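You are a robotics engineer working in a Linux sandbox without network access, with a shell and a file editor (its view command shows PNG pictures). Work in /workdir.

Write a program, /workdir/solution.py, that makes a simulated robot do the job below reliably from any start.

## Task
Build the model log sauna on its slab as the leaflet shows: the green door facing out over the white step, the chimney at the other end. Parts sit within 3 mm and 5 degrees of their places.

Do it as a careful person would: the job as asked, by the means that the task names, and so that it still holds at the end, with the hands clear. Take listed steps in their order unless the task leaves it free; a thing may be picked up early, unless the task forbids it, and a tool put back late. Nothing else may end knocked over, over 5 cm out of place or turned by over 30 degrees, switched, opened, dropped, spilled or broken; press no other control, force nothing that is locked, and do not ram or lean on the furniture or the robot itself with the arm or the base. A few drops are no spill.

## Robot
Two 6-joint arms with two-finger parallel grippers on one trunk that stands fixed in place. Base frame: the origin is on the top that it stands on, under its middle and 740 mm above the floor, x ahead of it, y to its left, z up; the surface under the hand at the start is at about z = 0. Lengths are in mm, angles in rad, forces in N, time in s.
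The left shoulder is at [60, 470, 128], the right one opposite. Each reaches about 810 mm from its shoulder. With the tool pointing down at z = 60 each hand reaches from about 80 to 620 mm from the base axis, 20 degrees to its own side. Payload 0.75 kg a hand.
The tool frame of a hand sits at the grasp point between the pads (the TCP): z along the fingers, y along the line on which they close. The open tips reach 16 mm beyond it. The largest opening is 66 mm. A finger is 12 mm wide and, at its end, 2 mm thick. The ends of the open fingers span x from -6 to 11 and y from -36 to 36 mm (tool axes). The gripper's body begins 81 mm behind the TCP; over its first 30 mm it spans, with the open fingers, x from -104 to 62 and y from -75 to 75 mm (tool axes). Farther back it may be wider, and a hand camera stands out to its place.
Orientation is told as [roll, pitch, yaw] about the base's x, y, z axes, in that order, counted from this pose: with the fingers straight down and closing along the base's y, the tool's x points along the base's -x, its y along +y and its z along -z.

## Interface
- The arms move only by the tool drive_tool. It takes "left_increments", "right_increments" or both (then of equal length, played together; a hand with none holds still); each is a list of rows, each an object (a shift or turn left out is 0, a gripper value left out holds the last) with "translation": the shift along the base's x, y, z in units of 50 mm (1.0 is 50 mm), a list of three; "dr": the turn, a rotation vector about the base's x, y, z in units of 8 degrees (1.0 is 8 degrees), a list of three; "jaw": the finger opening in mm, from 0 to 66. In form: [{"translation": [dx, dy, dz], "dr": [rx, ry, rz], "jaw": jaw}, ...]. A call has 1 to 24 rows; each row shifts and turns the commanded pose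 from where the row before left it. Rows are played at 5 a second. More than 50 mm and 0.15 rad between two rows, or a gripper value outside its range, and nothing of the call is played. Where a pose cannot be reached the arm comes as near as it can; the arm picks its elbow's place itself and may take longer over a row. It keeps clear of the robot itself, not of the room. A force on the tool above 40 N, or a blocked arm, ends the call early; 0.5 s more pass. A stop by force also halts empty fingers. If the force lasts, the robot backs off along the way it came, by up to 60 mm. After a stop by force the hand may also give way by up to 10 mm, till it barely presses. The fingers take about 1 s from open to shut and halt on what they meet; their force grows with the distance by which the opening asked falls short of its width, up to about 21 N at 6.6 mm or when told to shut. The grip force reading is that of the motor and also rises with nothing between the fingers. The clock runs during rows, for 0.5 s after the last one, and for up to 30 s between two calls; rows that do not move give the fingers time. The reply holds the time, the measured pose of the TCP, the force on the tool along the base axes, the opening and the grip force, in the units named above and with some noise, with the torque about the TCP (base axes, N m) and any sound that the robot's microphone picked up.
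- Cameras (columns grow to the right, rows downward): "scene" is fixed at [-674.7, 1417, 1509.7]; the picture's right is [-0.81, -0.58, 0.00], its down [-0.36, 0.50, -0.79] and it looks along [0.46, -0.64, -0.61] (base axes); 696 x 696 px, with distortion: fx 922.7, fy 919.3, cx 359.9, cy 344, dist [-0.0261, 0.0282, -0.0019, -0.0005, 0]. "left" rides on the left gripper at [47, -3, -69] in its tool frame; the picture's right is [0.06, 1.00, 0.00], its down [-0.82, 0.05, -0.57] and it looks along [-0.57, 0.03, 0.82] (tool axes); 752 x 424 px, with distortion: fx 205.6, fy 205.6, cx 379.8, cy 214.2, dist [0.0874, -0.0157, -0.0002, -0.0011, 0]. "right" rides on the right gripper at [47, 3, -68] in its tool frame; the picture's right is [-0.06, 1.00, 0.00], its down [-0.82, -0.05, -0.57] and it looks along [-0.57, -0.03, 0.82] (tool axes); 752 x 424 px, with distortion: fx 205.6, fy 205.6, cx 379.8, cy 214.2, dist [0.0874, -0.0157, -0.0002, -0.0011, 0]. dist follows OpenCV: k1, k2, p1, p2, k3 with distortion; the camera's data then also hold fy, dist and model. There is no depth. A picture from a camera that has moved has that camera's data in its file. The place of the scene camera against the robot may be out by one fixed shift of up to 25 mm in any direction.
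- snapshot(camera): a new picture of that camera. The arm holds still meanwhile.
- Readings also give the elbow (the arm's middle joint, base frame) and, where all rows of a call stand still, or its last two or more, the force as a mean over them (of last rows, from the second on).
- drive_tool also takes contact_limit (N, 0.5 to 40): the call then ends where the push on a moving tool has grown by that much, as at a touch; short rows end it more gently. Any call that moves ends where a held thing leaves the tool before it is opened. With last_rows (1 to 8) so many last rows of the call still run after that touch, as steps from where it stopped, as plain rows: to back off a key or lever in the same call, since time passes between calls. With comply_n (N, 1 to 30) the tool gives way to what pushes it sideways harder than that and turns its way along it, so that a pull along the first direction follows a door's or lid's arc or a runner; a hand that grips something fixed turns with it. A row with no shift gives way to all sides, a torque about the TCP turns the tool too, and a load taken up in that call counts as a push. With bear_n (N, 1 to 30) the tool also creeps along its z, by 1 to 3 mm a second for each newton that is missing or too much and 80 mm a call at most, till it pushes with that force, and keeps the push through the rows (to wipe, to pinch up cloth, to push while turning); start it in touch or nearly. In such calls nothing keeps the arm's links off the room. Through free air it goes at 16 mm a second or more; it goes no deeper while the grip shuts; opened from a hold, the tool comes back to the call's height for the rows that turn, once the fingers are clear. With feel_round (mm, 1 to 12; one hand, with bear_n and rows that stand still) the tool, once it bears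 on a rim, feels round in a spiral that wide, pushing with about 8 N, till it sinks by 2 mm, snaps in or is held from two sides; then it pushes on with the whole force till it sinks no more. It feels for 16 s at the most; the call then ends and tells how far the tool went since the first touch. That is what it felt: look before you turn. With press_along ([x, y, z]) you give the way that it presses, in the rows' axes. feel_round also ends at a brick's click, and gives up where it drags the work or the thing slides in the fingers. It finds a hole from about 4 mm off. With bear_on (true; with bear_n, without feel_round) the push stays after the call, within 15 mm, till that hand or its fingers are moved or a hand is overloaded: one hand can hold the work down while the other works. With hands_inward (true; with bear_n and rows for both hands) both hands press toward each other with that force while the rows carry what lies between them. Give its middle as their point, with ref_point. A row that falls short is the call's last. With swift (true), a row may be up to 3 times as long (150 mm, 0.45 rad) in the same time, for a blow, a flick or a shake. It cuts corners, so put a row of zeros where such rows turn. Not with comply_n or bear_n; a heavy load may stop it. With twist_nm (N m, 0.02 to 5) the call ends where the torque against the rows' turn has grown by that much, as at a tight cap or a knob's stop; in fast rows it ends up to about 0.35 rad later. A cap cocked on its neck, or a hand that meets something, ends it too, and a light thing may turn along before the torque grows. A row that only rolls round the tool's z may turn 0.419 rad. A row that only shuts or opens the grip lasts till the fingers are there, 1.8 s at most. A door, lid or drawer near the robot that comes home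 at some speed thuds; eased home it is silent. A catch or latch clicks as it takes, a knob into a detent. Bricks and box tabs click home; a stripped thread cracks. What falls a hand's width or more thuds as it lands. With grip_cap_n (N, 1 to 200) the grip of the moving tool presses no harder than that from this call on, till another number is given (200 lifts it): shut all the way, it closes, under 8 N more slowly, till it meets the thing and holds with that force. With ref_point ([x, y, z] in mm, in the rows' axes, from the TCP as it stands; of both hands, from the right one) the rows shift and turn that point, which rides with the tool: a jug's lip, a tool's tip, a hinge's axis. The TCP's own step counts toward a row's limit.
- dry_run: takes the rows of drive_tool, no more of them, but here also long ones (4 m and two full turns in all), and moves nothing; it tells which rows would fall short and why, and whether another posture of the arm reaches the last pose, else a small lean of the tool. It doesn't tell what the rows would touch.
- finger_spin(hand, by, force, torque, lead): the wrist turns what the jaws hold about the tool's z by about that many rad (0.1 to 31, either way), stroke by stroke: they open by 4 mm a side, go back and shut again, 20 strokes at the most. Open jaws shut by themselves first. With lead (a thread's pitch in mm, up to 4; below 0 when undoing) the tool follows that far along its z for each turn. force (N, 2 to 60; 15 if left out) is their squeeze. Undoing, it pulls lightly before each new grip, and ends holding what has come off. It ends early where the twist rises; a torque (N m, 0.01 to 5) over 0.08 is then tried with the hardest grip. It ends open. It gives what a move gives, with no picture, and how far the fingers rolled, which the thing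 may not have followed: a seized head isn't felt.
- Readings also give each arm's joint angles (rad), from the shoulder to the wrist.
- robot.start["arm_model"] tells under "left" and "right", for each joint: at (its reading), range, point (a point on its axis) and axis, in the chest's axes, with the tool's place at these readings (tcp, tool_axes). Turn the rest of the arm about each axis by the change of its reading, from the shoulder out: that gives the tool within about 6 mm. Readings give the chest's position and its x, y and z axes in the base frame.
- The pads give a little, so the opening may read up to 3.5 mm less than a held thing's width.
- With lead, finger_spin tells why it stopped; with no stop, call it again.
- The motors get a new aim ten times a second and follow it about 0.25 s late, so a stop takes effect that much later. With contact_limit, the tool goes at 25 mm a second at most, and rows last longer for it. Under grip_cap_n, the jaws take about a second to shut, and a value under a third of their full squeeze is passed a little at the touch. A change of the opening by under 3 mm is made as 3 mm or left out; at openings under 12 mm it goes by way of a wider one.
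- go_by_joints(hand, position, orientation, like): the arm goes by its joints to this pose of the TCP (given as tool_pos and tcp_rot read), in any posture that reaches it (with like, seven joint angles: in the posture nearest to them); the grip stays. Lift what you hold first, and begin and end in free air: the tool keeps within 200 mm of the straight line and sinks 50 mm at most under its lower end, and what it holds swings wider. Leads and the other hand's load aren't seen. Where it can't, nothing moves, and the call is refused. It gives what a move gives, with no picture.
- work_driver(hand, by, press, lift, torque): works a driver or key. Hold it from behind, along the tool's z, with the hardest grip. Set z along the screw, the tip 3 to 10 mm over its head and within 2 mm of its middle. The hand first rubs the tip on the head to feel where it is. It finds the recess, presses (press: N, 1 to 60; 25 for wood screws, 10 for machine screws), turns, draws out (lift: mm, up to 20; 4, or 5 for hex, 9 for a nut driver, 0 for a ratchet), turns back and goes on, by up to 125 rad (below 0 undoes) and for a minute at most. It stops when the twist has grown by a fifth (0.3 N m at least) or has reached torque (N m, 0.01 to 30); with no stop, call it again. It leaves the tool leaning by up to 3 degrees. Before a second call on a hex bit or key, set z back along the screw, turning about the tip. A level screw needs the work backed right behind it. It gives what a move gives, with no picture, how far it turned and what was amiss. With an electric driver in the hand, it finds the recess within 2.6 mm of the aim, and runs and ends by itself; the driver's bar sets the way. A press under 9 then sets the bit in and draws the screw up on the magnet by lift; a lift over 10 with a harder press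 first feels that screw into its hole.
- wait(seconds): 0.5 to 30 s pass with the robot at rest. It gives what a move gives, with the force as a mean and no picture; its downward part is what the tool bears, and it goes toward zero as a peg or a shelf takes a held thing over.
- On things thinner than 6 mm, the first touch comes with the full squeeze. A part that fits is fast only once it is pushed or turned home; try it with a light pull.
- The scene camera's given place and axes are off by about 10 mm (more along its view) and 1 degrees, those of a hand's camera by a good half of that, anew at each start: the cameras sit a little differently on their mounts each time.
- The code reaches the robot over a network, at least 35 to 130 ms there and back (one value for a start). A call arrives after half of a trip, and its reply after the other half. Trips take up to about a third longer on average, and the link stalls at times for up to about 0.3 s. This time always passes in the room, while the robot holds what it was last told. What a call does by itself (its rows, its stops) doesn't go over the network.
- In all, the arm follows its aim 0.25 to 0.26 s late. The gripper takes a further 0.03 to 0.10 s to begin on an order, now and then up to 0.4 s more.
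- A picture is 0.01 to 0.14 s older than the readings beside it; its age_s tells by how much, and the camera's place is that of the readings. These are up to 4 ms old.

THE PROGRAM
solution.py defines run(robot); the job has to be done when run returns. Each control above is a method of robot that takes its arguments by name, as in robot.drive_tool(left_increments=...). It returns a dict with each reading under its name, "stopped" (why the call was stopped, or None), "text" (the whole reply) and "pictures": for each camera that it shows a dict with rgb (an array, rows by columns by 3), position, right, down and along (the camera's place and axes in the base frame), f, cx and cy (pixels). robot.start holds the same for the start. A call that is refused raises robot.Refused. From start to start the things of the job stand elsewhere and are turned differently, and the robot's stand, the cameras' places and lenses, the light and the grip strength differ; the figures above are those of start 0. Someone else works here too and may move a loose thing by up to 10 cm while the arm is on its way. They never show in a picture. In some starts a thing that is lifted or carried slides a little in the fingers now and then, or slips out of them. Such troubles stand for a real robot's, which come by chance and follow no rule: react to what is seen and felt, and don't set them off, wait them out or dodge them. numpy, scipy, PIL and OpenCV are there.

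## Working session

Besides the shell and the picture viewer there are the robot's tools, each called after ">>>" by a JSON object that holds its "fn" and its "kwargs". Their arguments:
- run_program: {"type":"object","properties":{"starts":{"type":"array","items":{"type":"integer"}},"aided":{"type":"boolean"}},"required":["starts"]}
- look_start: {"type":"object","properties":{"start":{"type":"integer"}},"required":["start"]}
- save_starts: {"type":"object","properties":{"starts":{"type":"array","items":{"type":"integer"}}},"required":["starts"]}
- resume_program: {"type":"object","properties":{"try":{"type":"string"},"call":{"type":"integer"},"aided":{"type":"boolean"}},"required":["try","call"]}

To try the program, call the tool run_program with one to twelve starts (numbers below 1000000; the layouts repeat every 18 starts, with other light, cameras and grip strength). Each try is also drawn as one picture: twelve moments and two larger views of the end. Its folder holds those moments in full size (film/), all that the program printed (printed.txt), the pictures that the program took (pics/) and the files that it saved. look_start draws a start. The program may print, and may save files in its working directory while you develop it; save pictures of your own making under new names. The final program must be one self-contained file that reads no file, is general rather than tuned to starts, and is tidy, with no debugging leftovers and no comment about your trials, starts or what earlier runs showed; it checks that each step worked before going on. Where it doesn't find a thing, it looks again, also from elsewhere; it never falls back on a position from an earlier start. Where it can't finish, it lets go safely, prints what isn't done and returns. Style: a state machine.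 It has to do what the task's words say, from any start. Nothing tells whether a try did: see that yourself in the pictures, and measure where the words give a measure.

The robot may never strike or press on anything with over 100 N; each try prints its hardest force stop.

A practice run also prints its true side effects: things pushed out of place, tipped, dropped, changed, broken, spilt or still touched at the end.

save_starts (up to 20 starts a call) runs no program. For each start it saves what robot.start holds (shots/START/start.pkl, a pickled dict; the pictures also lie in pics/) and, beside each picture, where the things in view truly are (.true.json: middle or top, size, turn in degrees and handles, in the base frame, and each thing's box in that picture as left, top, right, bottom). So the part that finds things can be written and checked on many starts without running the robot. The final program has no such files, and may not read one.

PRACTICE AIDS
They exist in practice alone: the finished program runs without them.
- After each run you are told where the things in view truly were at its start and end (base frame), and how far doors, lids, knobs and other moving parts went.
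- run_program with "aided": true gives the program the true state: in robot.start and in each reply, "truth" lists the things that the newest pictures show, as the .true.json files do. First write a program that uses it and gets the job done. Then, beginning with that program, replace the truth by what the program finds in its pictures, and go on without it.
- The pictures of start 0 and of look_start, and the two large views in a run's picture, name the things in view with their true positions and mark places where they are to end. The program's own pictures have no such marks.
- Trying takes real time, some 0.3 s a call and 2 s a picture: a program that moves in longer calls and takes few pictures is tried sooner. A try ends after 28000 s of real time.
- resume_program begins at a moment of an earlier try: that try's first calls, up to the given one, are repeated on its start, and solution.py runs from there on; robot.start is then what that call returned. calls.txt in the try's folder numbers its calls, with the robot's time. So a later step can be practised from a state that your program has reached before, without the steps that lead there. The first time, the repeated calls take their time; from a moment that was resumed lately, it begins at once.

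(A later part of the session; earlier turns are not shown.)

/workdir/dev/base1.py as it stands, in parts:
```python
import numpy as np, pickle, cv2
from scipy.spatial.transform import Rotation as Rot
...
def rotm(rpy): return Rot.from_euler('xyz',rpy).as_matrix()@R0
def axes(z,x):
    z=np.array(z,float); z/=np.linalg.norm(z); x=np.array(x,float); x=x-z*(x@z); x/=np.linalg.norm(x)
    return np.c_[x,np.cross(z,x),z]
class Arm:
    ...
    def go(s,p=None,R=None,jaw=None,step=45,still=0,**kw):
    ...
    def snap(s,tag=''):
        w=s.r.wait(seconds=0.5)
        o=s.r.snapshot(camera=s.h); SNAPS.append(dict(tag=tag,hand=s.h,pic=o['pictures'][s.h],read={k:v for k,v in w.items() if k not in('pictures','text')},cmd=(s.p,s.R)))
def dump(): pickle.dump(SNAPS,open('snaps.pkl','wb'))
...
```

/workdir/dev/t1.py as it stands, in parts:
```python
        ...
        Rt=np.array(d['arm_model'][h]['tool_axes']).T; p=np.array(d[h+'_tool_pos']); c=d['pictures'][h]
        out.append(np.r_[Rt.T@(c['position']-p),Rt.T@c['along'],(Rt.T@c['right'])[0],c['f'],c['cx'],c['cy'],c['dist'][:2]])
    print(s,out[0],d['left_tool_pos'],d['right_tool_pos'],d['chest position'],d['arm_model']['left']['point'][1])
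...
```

>>> {"fn": "run_program", "kwargs": {"starts": [0], "aided": true}}

```text
start 0: the program ran to its end; ended at 282 s after 230 calls; force stops 0; side effects: none; picture: runs/004_start0/film.png
truly, at the start (base frame, mm): slate slab middle [308.0, 8.0, 15.0], turned -90.0 degrees; long log middle [339.0, 133.0, 12.0], turned 1.0 degrees; long log middle [375.0, -120.0, 12.0], turned 6.0 degrees; door log middle [249.0, 363.0, 12.0], turned 6.0 degrees; short log middle [235.0, -362.0, 12.0], turned 37.0 degrees; long log middle [249.0, 196.0, 12.0], turned 12.0 degrees; long log middle [300.0, -189.0, 12.0], turned -8.0 degrees; door log middle [359.0, 375.0, 12.0], turned -90.0 degrees; short log middle [364.0, -402.0, 12.0], turned -81.0 degrees; long log middle [310.0, 261.0, 12.0], turned 0.0 degrees; long log middle [275.0, -250.0, 12.0], turned 5.0 degrees; gable middle [416.0, 371.0, 28.0], turned -103.0 degrees; gable middle [539.0, -430.0, 28.0], turned 158.0 degrees; ridge beam middle [470.0, 241.0, 9.0], turned -92.0 degrees; model roof middle [592.0, -254.0, 34.0], turned -93.0 degrees; model chimney middle [478.0, 63.0, 23.0], turned 79.0 degrees
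truly, at the end (base frame, mm): slate slab middle [308.0, 8.0, 15.0], turned -90.0 degrees; long log middle [339.0, 133.0, 12.0], turned 1.0 degrees; long log middle [375.0, -120.0, 12.0], turned 6.0 degrees; door log middle [249.0, 363.0, 12.0], turned 6.0 degrees; short log middle [235.0, -362.0, 12.0], turned 37.0 degrees; long log middle [249.0, 196.0, 12.0], turned 12.0 degrees; long log middle [300.0, -189.0, 12.0], turned -8.0 degrees; door log middle [359.0, 375.0, 12.0], turned -90.0 degrees; short log middle [362.0, -404.0, 12.0], turned -82.0 degrees; long log middle [310.0, 261.0, 12.0], turned 0.0 degrees; long log middle [275.0, -250.0, 12.0], turned 5.0 degrees; gable middle [416.0, 371.0, 28.0], turned -103.0 degrees; gable middle [537.0, -431.0, 28.0], turned 157.0 degrees; ridge beam middle [469.0, 244.0, 9.0], turned -89.0 degrees; model roof middle [592.0, -254.0, 34.0], turned -93.0 degrees; model chimney middle [474.0, 70.0, 23.0], turned 98.0 degrees
solution.py:68: UserWarning: Gimbal lock detected. Setting third angle to zero since it is not possible to uniquely determine all angles.
  pick(R,(364,-402),-81+180,22); show(R,L,1,'short'); put(R,(364,-402),99,22)
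solution.py:69: UserWarning: Gimbal lock detected. Setting third angle to zero since it is not possible to uniquely determine all angles.
  pick(R,(539,-430),-22,42); show(R,L,1,'gable'); put(R,(539,-430),-22,42)
solution.py:71: UserWarning: Gimbal lock detected. Setting third angle to zero since it is not possible to uniquely determine all angles.
  pick(L,(470,241),-92,21); show(L,R,-1,'beam'); put(L,(470,241),-92,21)
solution.py:72: UserWarning: Gimbal lock detected. Setting third angle to zero since it is not possible to uniquely determine all angles.
  pick(L,(478,63),-11,35); show(L,R,-1,'chimney',45); put(L,(478,63),-11,35)
```

```bash
cd /workdir; cat > dev/sn.py <<'EOF'
import sys,pickle,cv2,numpy as np
def mont(ims,cols,out,labels=None,sc=1):
    ims=[cv2.resize(np.ascontiguousarray(i),None,fx=sc,fy=sc,interpolation=cv2.INTER_CUBIC if sc>=1 else cv2.INTER_AREA) for i in ims]
    h=max(i.shape[0] for i in ims); w=max(i.shape[1] for i in ims)
    rows=-(-len(ims)//cols); M=np.zeros((rows*h,cols*w,3),np.uint8)
    for k,i in enumerate(ims):
        if labels: cv2.putText(i,str(labels[k]),(4,14),0,0.5,(255,255,0),1)
        M[k//cols*h:k//cols*h+i.shape[0],k%cols*w:k%cols*w+i.shape[1]]=i
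    cv2.imwrite(out,M[...,::-1])
if __name__=='__main__':
    S=pickle.load(open(sys.argv[1]+'/snaps.pkl','rb'))
    idx=eval(sys.argv[4]) if len(sys.argv)>4 else range(len(S))
    mont([S[i]['pic']['rgb'] for i in idx],int(sys.argv[2]),'v/a.png',[f"{i} {S[i]['tag']}" for i in idx],float(sys.argv[3]))
EOF
python3 dev/sn.py runs/004_start0 3 0.8 "range(0,26)"
```

```text
(no output)
```

View /workdir/v/a.png

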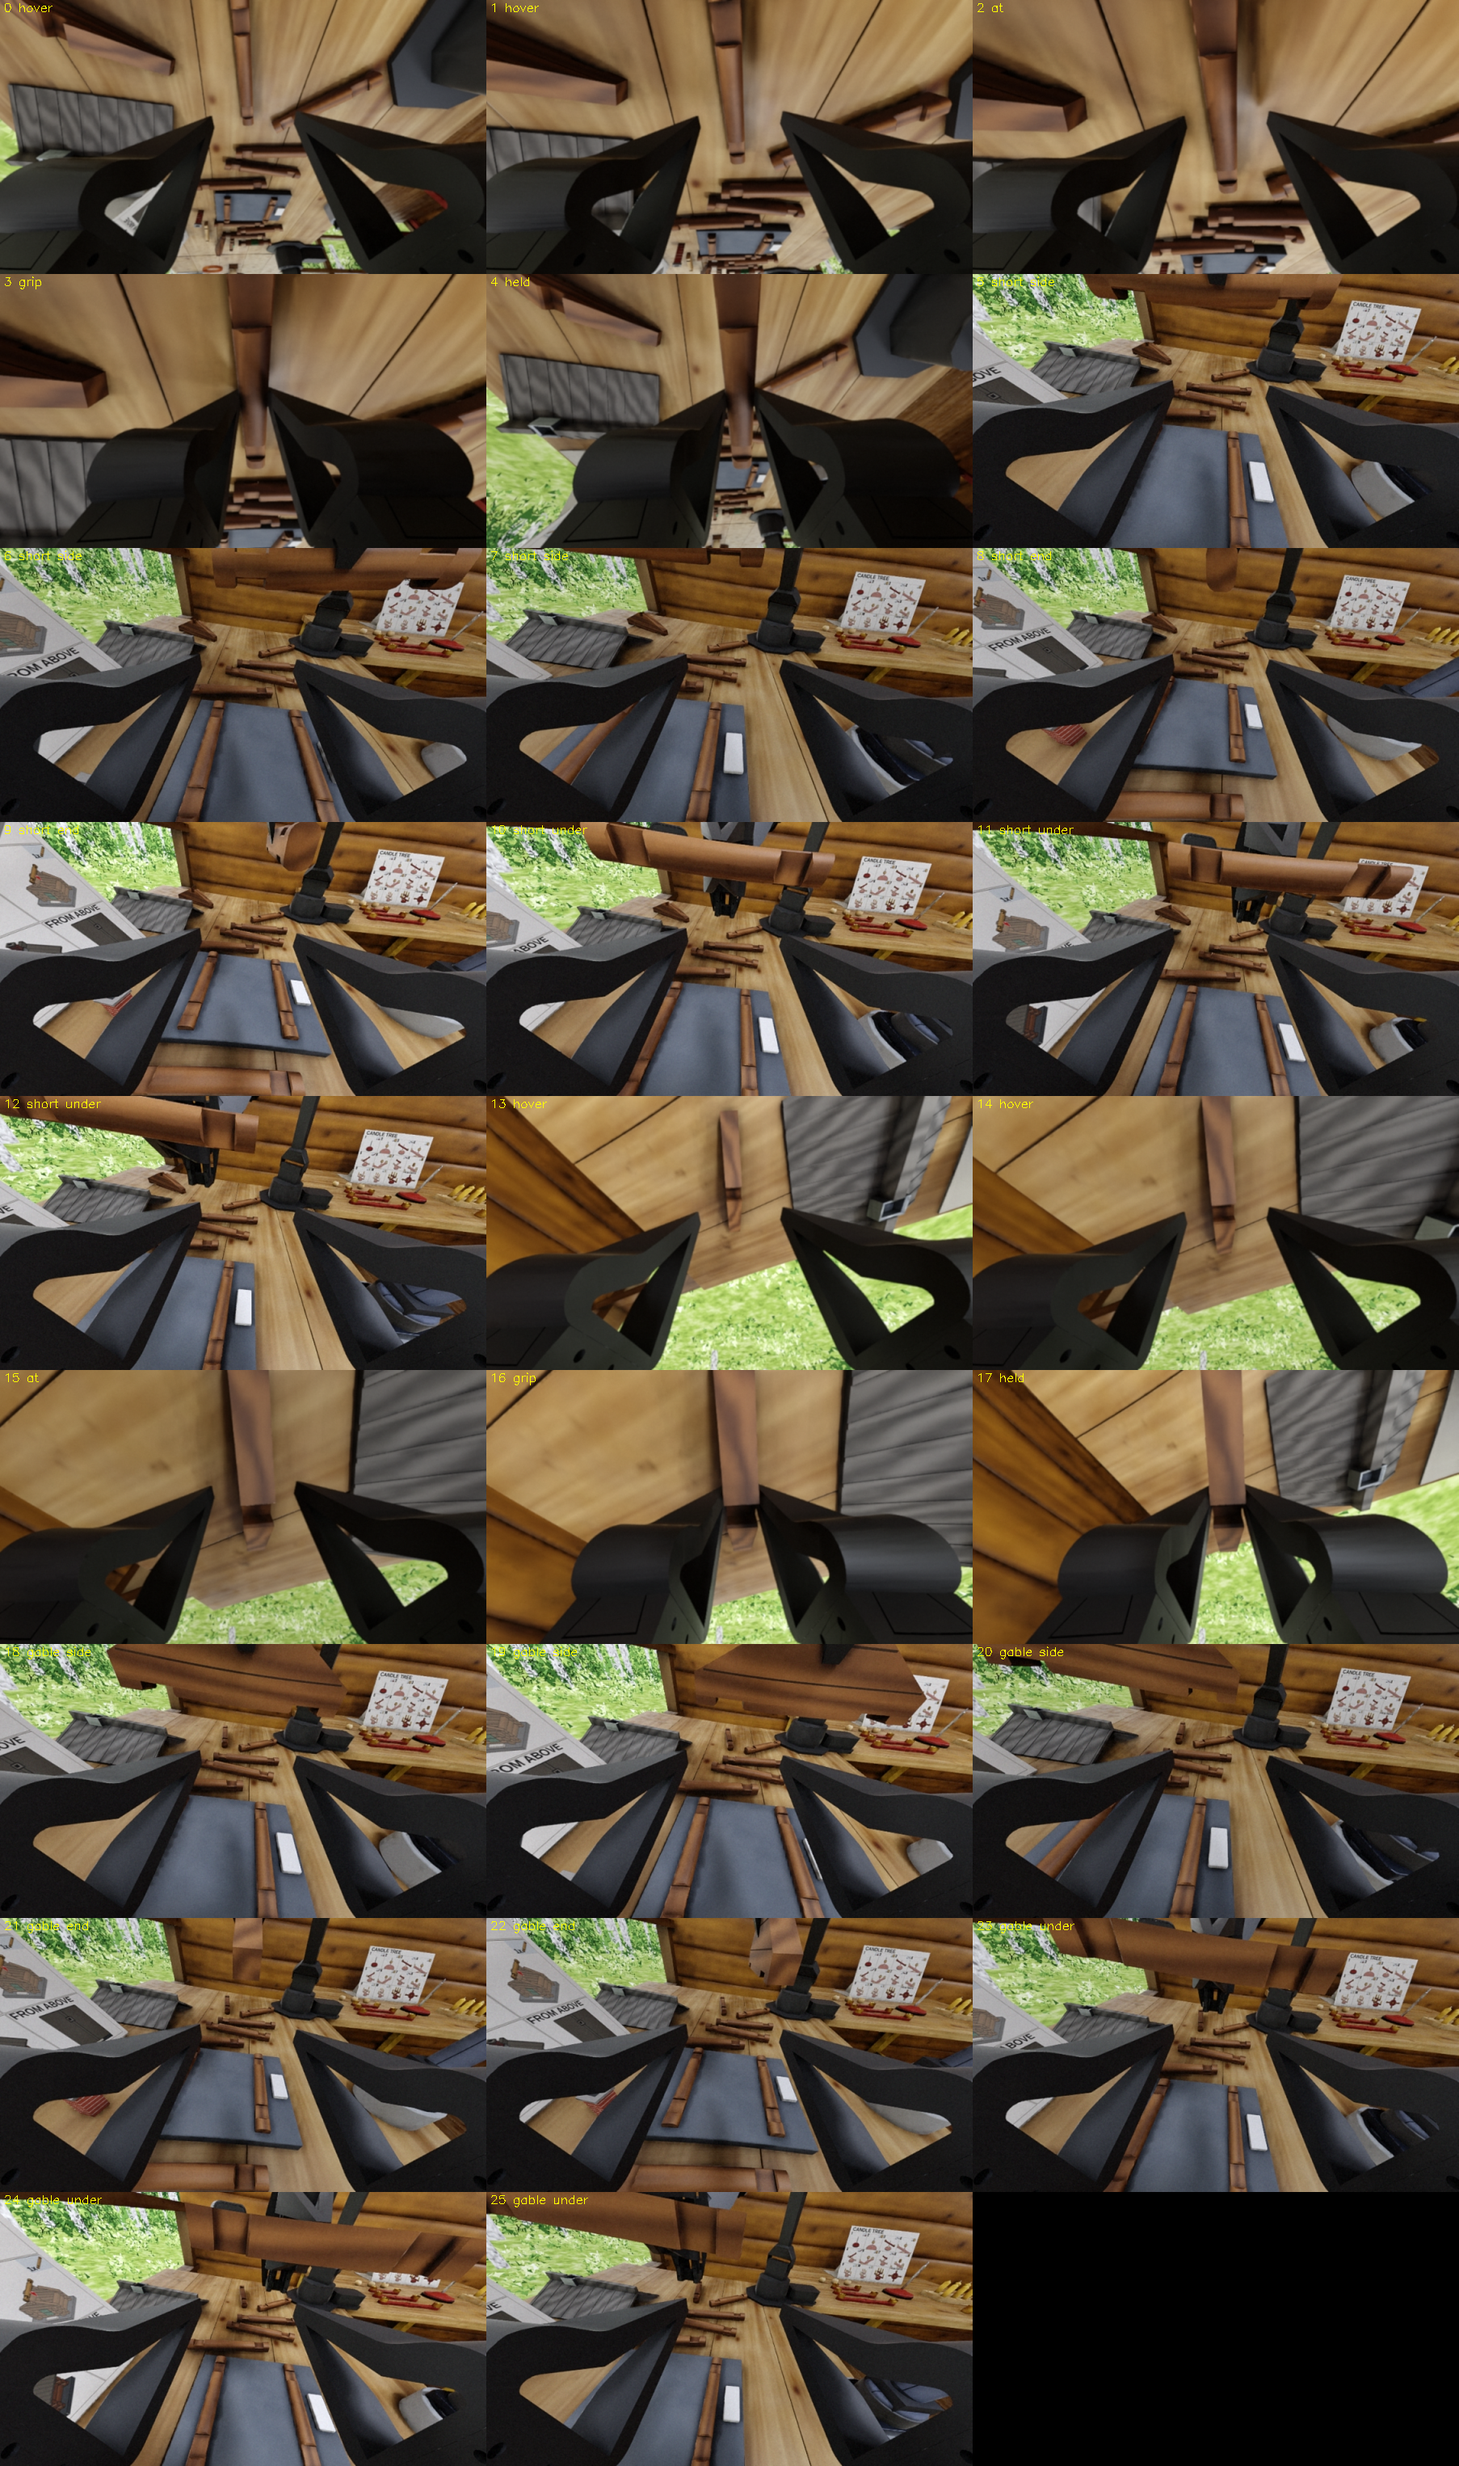

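```bash
cd /workdir; sed -i "s/^import numpy as np, pickle, cv2/import numpy as np, pickle, cv2, warnings\nwarnings.simplefilter('ignore')/" dev/base1.py; cat > dev/ex3.py <<'EOF'
def show(H,V,sgn,tag,dist=60,dz=0,half=80,wide=0):
    c=np.array([300,-sgn*30,260.])
    H.go([c[0],c[1]-sgn*100,c[2]]); H.go(c,rotm([0,0,0]))
    up=0.2
    RV=axes([0,-sgn*np.cos(up),np.sin(up)],[0,0,1])
    h=-36+dz
    V.go(c+[0,sgn*(200+wide),h],RV)
    for dx in (0,55,-55):
        V.go(c+[dx,sgn*(dist+wide),h]); V.snap(tag+' side')
    V.go(c+[0,sgn*(dist+110+wide),h])
    H.go(c,rotm([0,0,np.pi/2])); V.go(c+[0,sgn*(dist+half-15),h]); V.snap(tag+' end'); 
    V.go(c+[45,sgn*(dist+half-15),h]); V.snap(tag+' end')
    if wide:
        V.go(c+[0,sgn*(dist+half),h-70]); V.snap(tag+' low')
        V.go(c+[60,sgn*(dist+half),h-70]); V.snap(tag+' low')
    V.go(c+[0,sgn*(dist+130+wide),h]); H.go(c,rotm([0,0,0]))
    H.go(c,axes([0,sgn,0],[-1,0,0]))
    for dx in (0,60,-60):
        V.go(c+[dx,sgn*(dist+10-dz+wide*.5),-30]); V.snap(tag+' under')
    V.go(c+[0,sgn*250,-20]); V.go([300,sgn*300,230],rotm([0,0,0])); H.go(c,rotm([0,0,0]))
def pick(H,xy,yaw,z,jaw=60,back=0):
    H.go([xy[0]-back,xy[1],150],rotm([0,0,np.radians(yaw)]),jaw=jaw)
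    H.go([*xy,z+40])
    H.go([*xy,z+15]); H.go([*xy,z],step=5)
    H.go(jaw=0,still=5)
    H.go([*xy,z+30],step=10); H.go([xy[0]-back,xy[1],180]); H.snap('held')
def put(H,xy,yaw,z):
    H.go([*xy,180],rotm([0,0,np.radians(yaw)])); H.go([*xy,z+20]); H.go([*xy,z+2],step=5); H.go(jaw=50,still=4); H.go([*xy,180])
def run(robot):
    L=Arm(robot,'left'); R=Arm(robot,'right')
    try:
        L.go([300,300,230],rotm([0,0,0]))
        pick(R,(364,-402),-81+180,22); show(R,L,1,'short',45); put(R,(364,-402),99,22)
        pick(R,(539,-430),-22,42); show(R,L,1,'gable',50,-15); put(R,(539,-430),-22,42)
        R.go([300,-300,230],rotm([0,0,0]))
        pick(L,(470,241),-92,21); show(L,R,-1,'beam',45,0,95); put(L,(470,241),-92,21)
        pick(L,(478,63),-11,35); show(L,R,-1,'chimney',35,-10,20); put(L,(478,63),-11,35)
        L.go([300,300,230],rotm([0,0,0]))
        pick(R,(585,-254),-3,68,40,60); show(R,L,1,'roof',50,-25,105,85)
    finally: dump()
EOF
cat dev/base1.py dev/ex3.py > solution.py
```

```text
(no output)
```

>>> {"fn": "run_program", "kwargs": {"starts": [0], "aided": true}}

```text
start 0: the program ran to its end; ended at 327 s after 249 calls; force stops 1, the hardest at 51 N; side effects: model roof is still touched; picture: runs/005_start0/film.png
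truly, at the start (base frame, mm): slate slab middle [308.0, 8.0, 15.0], turned -90.0 degrees; long log middle [339.0, 133.0, 12.0], turned 1.0 degrees; long log middle [375.0, -120.0, 12.0], turned 6.0 degrees; door log middle [249.0, 363.0, 12.0], turned 6.0 degrees; short log middle [235.0, -362.0, 12.0], turned 37.0 degrees; long log middle [249.0, 196.0, 12.0], turned 12.0 degrees; long log middle [300.0, -189.0, 12.0], turned -8.0 degrees; door log middle [359.0, 375.0, 12.0], turned -90.0 degrees; short log middle [364.0, -402.0, 12.0], turned -81.0 degrees; long log middle [310.0, 261.0, 12.0], turned 0.0 degrees; long log middle [275.0, -250.0, 12.0], turned 5.0 degrees; gable middle [416.0, 371.0, 28.0], turned -103.0 degrees; gable middle [539.0, -430.0, 28.0], turned 158.0 degrees; ridge beam middle [470.0, 241.0, 9.0], turned -92.0 degrees; model roof middle [592.0, -254.0, 34.0], turned -93.0 degrees; model chimney middle [478.0, 63.0, 23.0], turned 79.0 degrees
truly, at the end (base frame, mm): slate slab middle [308.0, 8.0, 15.0], turned -90.0 degrees; long log middle [339.0, 133.0, 12.0], turned 1.0 degrees; long log middle [375.0, -120.0, 12.0], turned 6.0 degrees; door log middle [249.0, 363.0, 12.0], turned 6.0 degrees; short log middle [235.0, -362.0, 12.0], turned 37.0 degrees; long log middle [266.0, 184.0, 12.0], turned 9.0 degrees; long log middle [300.0, -189.0, 12.0], turned -8.0 degrees; door log middle [359.0, 375.0, 12.0], turned -90.0 degrees; short log middle [362.0, -404.0, 12.0], turned -82.0 degrees; long log middle [310.0, 261.0, 12.0], turned 0.0 degrees; long log middle [275.0, -250.0, 12.0], turned 5.0 degrees; gable middle [416.0, 371.0, 28.0], turned -103.0 degrees; gable middle [538.0, -431.0, 28.0], turned 157.0 degrees; ridge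 beam middle [469.0, 245.0, 9.0], turned -89.0 degrees; model roof middle [307.0, -35.0, 226.0], turned -89.0 degrees; model chimney middle [473.0, 55.0, 23.0], turned 90.0 degrees
```

```bash
cd /workdir; python3 - <<'EOF'
import sys; sys.path.insert(0,'dev')
from sn import *
S=pickle.load(open('runs/005_start0/snaps.pkl','rb'))
print([(i,s['tag']) for i,s in enumerate(S)])
idx=[1,2,4,5,6,10,11,13,15,19,20,22,24,28,31,33]
mont([S[i]['pic']['rgb'][0:200,130:630] for i in idx],3,'v/a.png',[f"{i} {S[i]['tag']}" for i in idx],1.25)
mont([S[i]['pic']['rgb'] for i in range(36,len(S))],3,'v/b.png',[f"{i} {S[i]['tag']}" for i in range(36,len(S))],.8)
EOF
```

```text
[(0, 'held'), (1, 'short side'), (2, 'short side'), (3, 'short side'), (4, 'short end'), (5, 'short end'), (6, 'short under'), (7, 'short under'), (8, 'short under'), (9, 'held'), (10, 'gable side'), (11, 'gable side'), (12, 'gable side'), (13, 'gable end'), (14, 'gable end'), (15, 'gable under'), (16, 'gable under'), (17, 'gable under'), (18, 'held'), (19, 'beam side'), (20, 'beam side'), (21, 'beam side'), (22, 'beam end'), (23, 'beam end'), (24, 'beam under'), (25, 'beam under'), (26, 'beam under'), (27, 'held'), (28, 'chimney side'), (29, 'chimney side'), (30, 'chimney side'), (31, 'chimney end'), (32, 'chimney end'), (33, 'chimney under'), (34, 'chimney under'), (35, 'chimney under'), (36, 'held'), (37, 'roof side'), (38, 'roof side'), (39, 'roof side'), (40, 'roof end'), (41, 'roof end'), (42, 'roof low'), (43, 'roof low'), (44, 'roof under'), (45, 'roof under'), (46, 'roof under')]
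```

View /workdir/v/a.png

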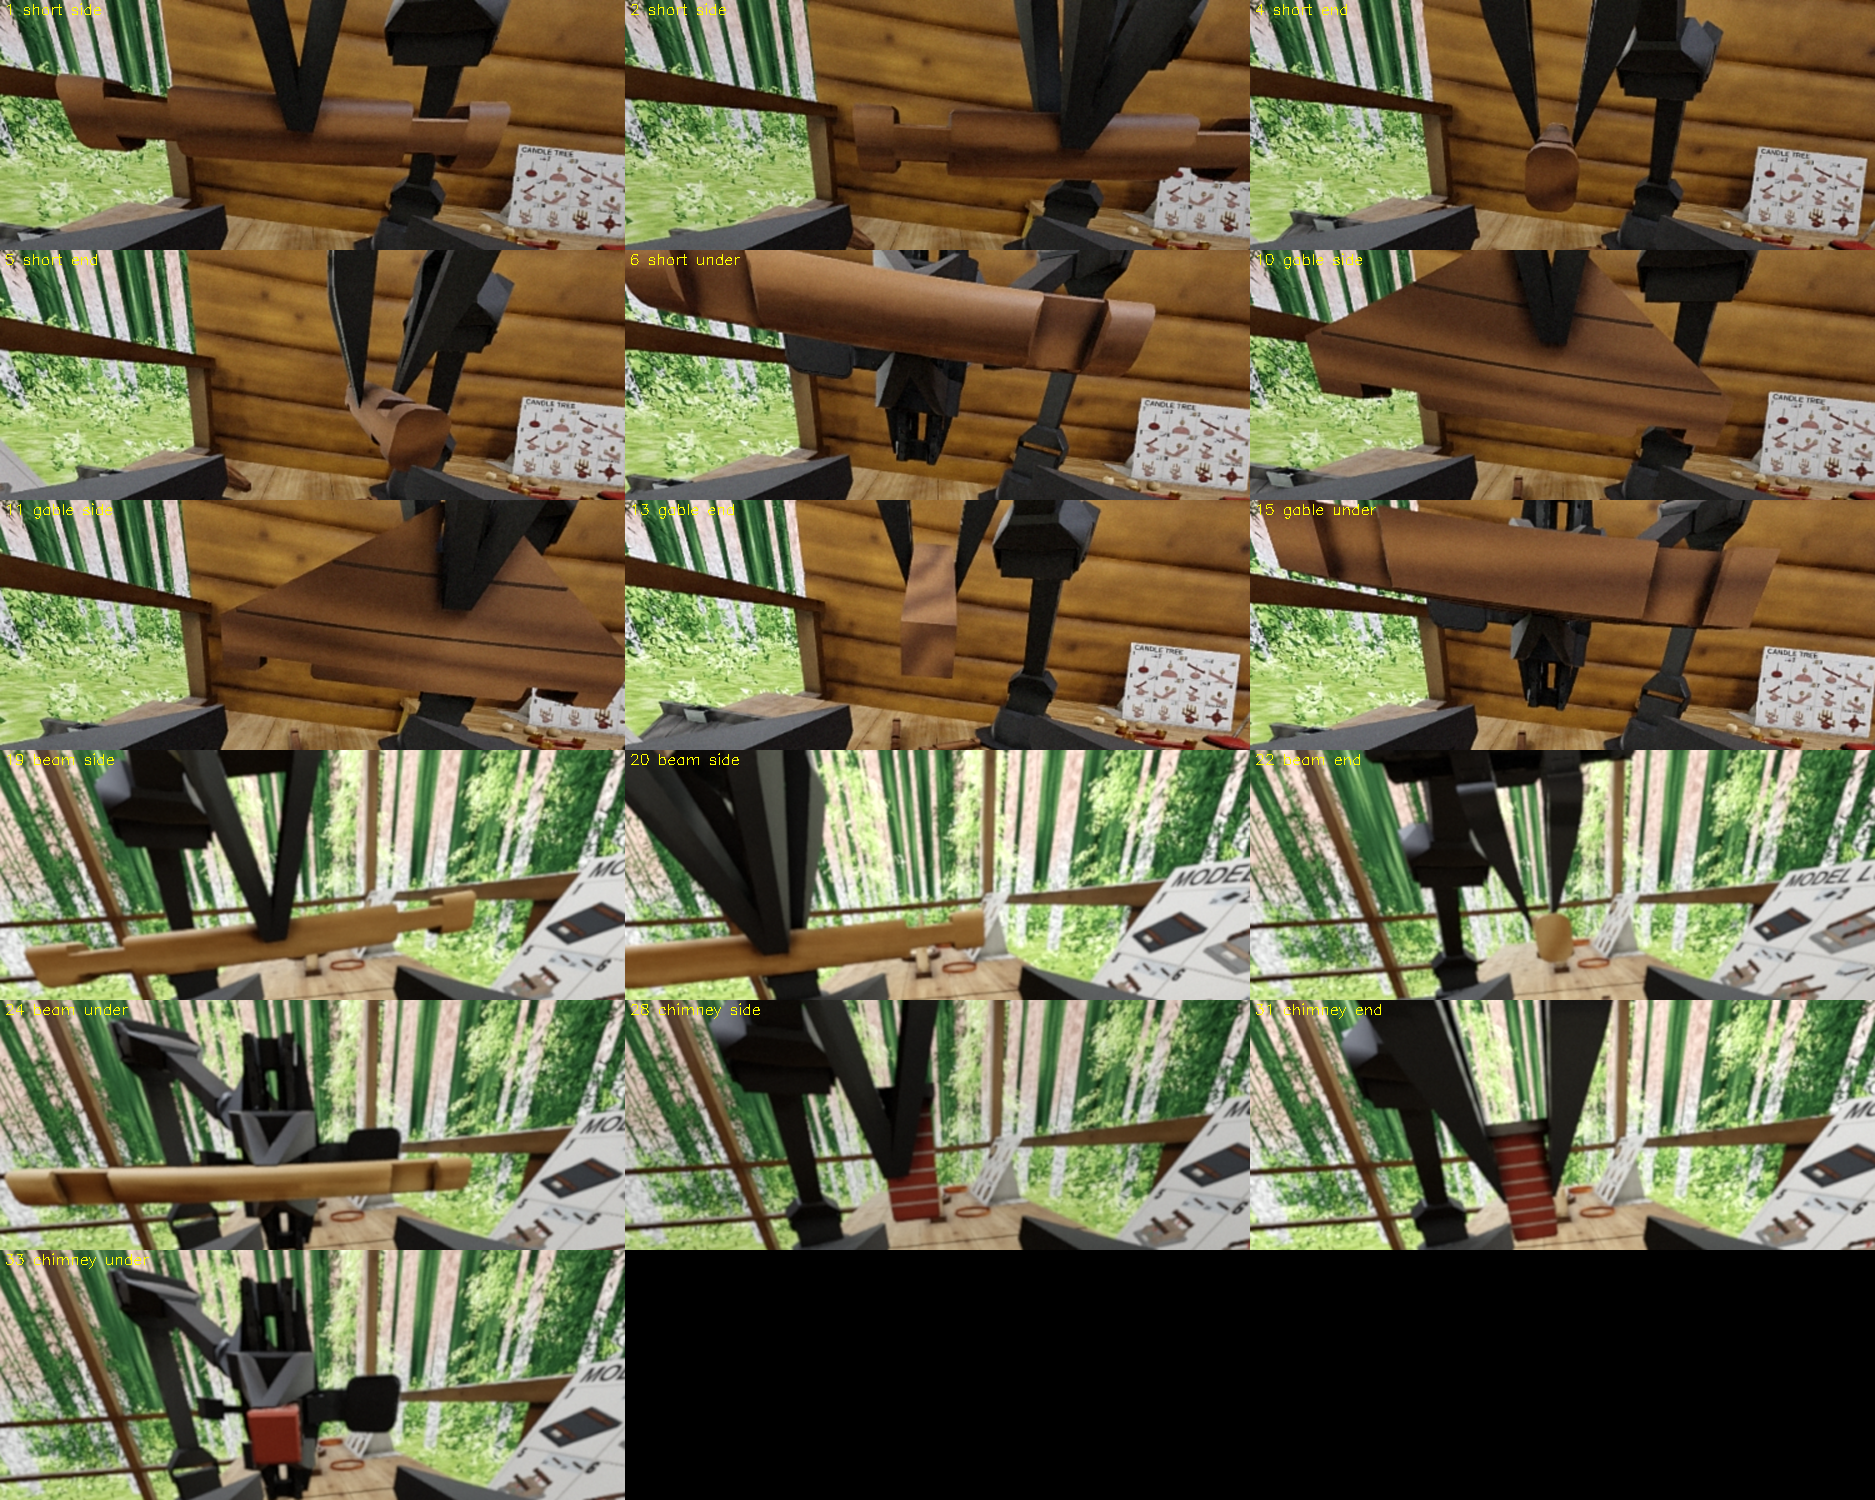

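View /workdir/v/b.png

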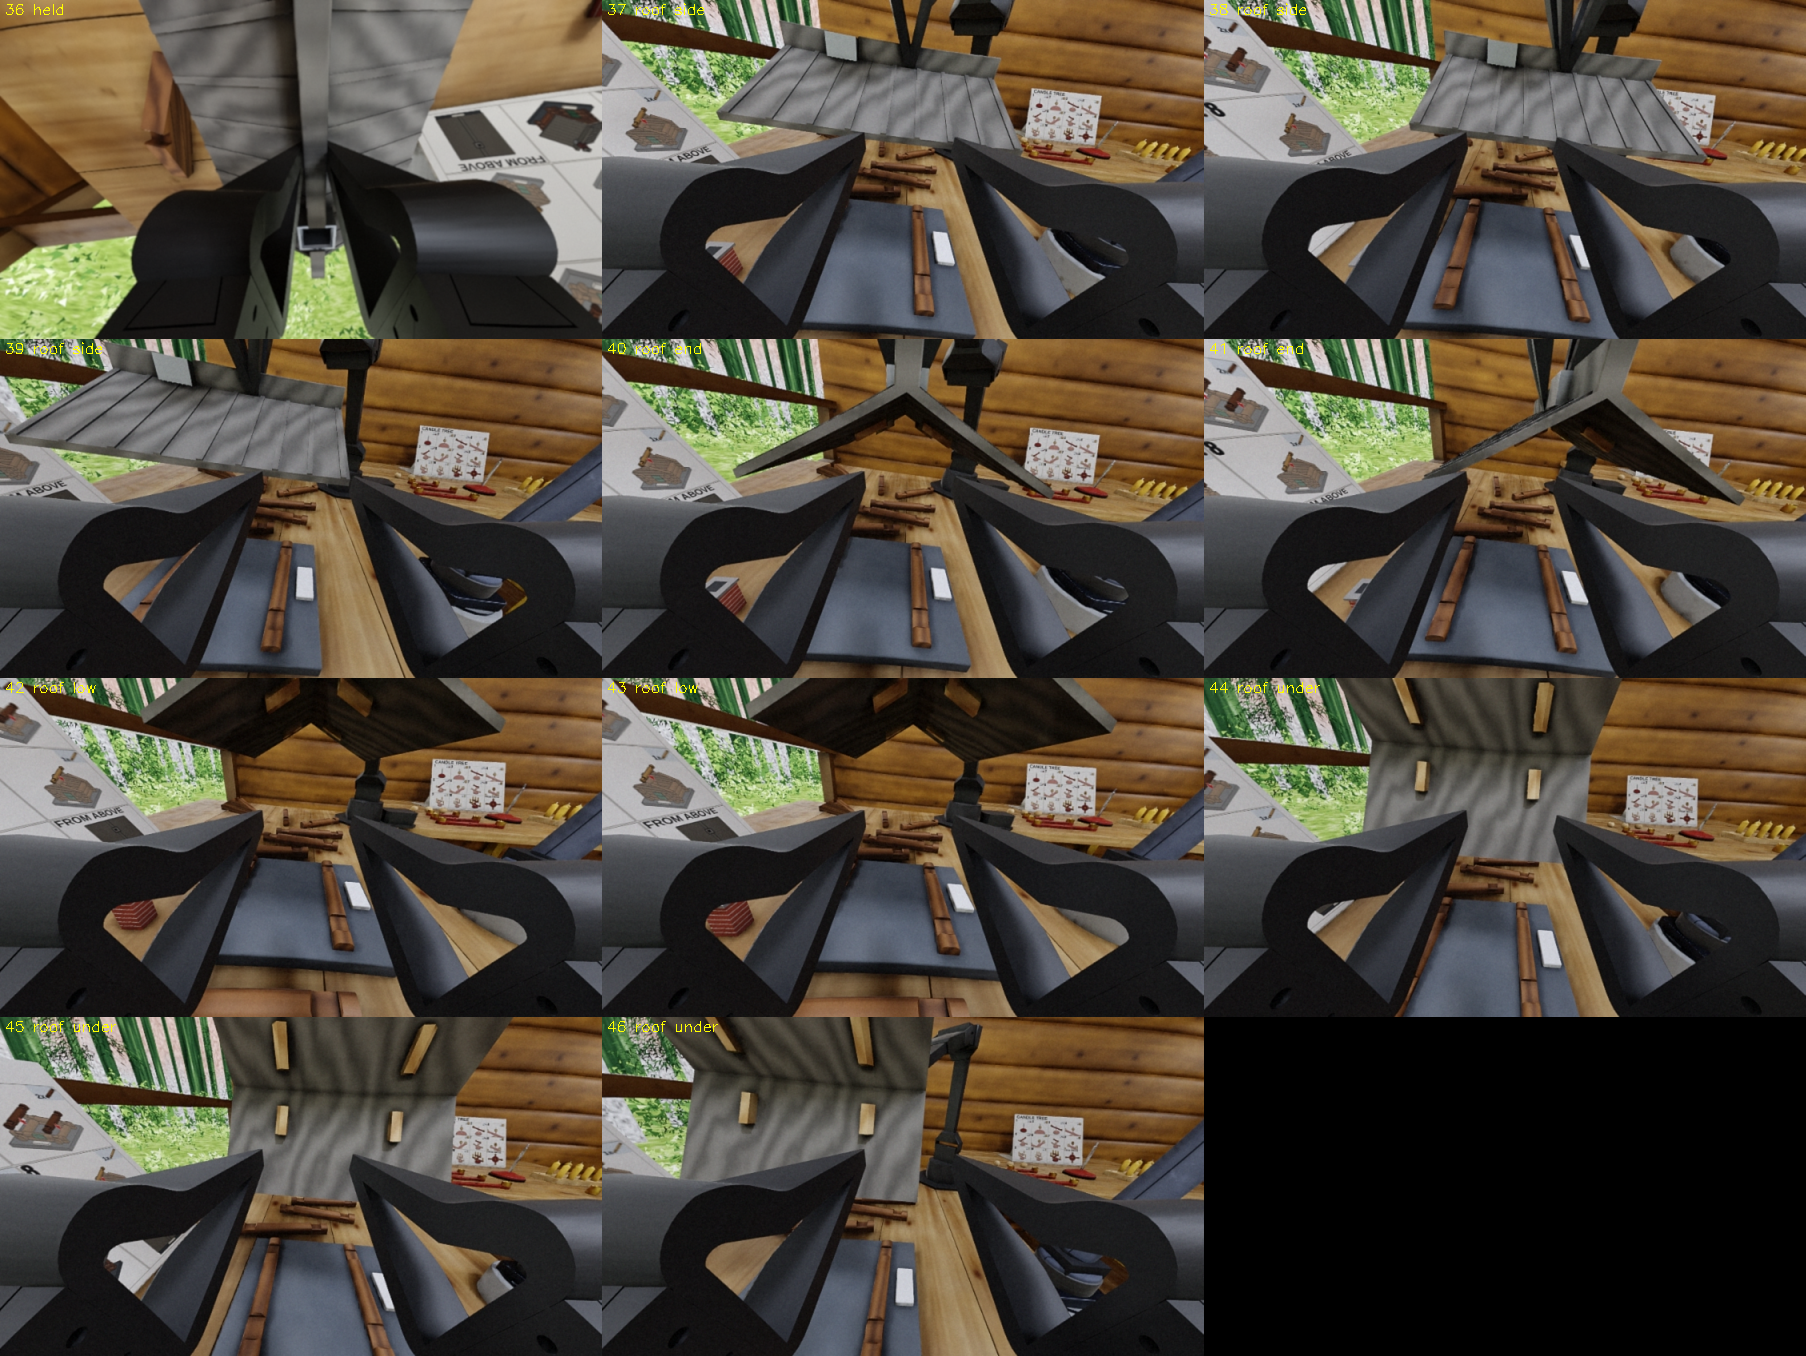

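```bash
cd /workdir; grep -v None runs/005_start0/log.txt | cut -c1-330 | head -5; python3 - <<'EOF'
import sys; sys.path.insert(0,'dev')
from sn import *
def ch(rgb):
    f=cv2.GaussianBlur(rgb.astype(np.float32),(0,0),0.8)+4
    l=np.log(f); a=l[...,0]-l[...,1]; b=l[...,1]-l[...,2]
    return a,b,l.mean(2)
ims=[]
for f in ['runs/002_start0/pics/021_left.png','runs/002_start0/pics/037_left.png','shots/7/pics/000_right.png','shots/4/pics/000_left.png']:
    rgb=cv2.imread(f)[...,::-1][:280,60:690]
    a,b,l=ch(rgb)
    g=lambda x,lo,hi: np.repeat(np.clip((x-lo)/(hi-lo)*255,0,255).astype(np.uint8)[...,None],3,2)
    ims+=[rgb,g(a,-0.1,0.8),g(a-0.55*b,-0.2,0.4)]
mont(ims,3,'v/a.png')
EOF
```

```text
    {'left hand out of reach, approached as far as the arm can': 'row 10 (row 10: the arm is stretched; short by 13.0 mm and 0.105 rad)'}
    {'left hand out of reach, approached as far as the arm can': 'row 2 (row 2: the arm is stretched; short by 39.0 mm and 0.0 rad)'}
    {'left hand out of reach, approached as far as the arm can': 'row 2 (row 2: the arm is stretched; short by 11.0 mm and 0.017 rad)'}
    {'left hand out of reach, approached as far as the arm can': 'row 2 (row 2: the arm is stretched; short by 5.0 mm and 0.0 rad)'}
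left cmd [360. 125. 129.] [-2.979  1.372 -1.368] got [313.8, 121.6, 158.6] [-3.049, 1.353, -1.46] F [3.5, -1.7, -3.4] 50.2 stopped in row 2 (left hand): the force on the tool passed its limit at 51 N (the readings are from after the stop); the commanded pose is now the measured one 303.9
```

View /workdir/v/a.png

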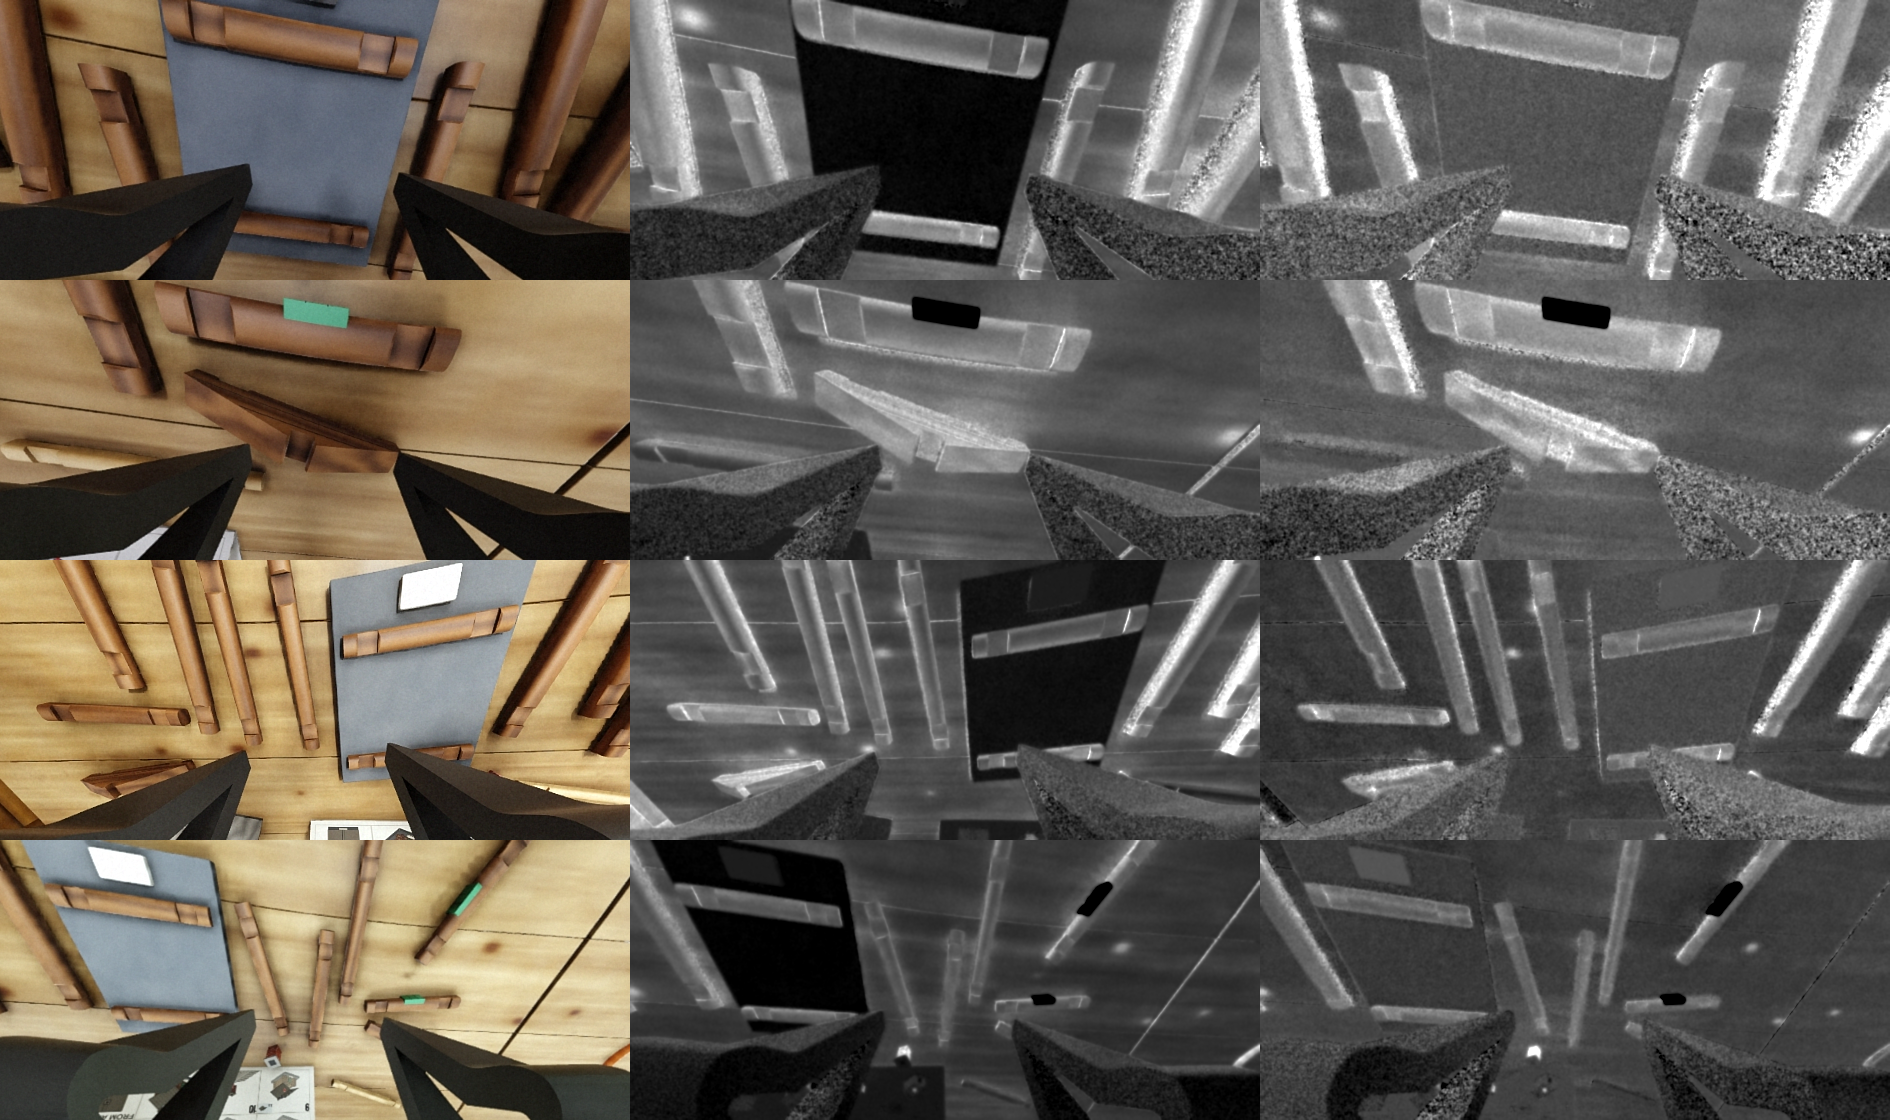

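```bash
cd /workdir; cat > dev/geo.py <<'EOF'
import sys; sys.path.insert(0,'dev')
from sn import *
from scipy.spatial.transform import Rotation as Rot
np.set_printoptions(precision=3,suppress=True,linewidth=200)
R0=np.diag([-1.,1,-1])
def rotm(rpy): return Rot.from_euler('xyz',rpy).as_matrix()@R0
def K(p): return np.array([[p['f'],0,p['cx']],[0,p['fy'],p['cy']],[0,0,1.]])
def camR(p): return np.c_[p['right'],p['down'],p['along']]
def proj(p,X,R=None,t=None):
    R=camR(p) if R is None else R; t=p['position'] if t is None else t
    Y=(np.asarray(X,float).reshape(-1,3)-t)@R
    return cv2.projectPoints(Y,np.zeros(3),np.zeros(3),K(p),np.array(p['dist'],float))[0].reshape(np.shape(X)[:-1]+(2,))
def rectify(p,o,u,v,ur,vr,s,R=None,t=None,grid=10,gain=1.6):
    U,V=np.meshgrid(np.arange(ur[0],ur[1],1/s),np.arange(vr[0],vr[1],1/s))
    X=np.array(o)+U[...,None]*np.array(u)+V[...,None]*np.array(v)
    m=proj(p,X,R,t).astype(np.float32)
    im=cv2.remap(p['rgb'],m[...,0],m[...,1],cv2.INTER_CUBIC)
    im=(255*(im/255.)**(1/gain)).astype(np.uint8)
    if grid:
      for a in range(int(np.ceil(ur[0]/grid))*grid,int(ur[1]),grid):
        x=int((a-ur[0])*s); cv2.line(im,(x,0),(x,8),(0,255,255)); cv2.putText(im,str(a),(x-8,20),0,0.35,(0,255,255))
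        for b in range(int(np.ceil(vr[0]/grid))*grid,int(vr[1]),grid):
            y=int((b-vr[0])*s); im[y,x]=(0,255,255); im[y,max(x-1,0):x+2]=(0,255,255); im[max(y-1,0):y+2,x]=(0,255,255)
      for b in range(int(np.ceil(vr[0]/grid))*grid,int(vr[1]),grid):
        y=int((b-vr[0])*s); cv2.putText(im,str(b),(2,y+4),0,0.35,(0,255,255))
    return im
EOF
python3 - <<'EOF'
import sys; sys.path.insert(0,'dev')
from geo import *
S=pickle.load(open('runs/005_start0/snaps.pkl','rb'))
def fr(i,face,ur,vr,s,end=False):
    sn=S[i]; oh='right' if sn['hand']=='left' else 'left'
    o=np.array(sn['read'][oh+'_tool_pos']); sg=1 if oh=='right' else -1
    return rectify(sn['pic'],o+[0,sg*face,0],[1,0,0],[0,0,-1],ur,vr,s)
ims=[fr(2,10,(10,100),(-15,35),10),fr(4,80,(-45,45),(-15,35),10),fr(11,10,(10,100),(5,55),10),fr(20,7,(-110,-20),(-15,35),10),fr(22,95,(-45,45),(-15,35),10),fr(28,10,(-45,45),(-15,45),10)]
mont(ims,2,'v/a.png')
EOF
```

```text
(no output)
```

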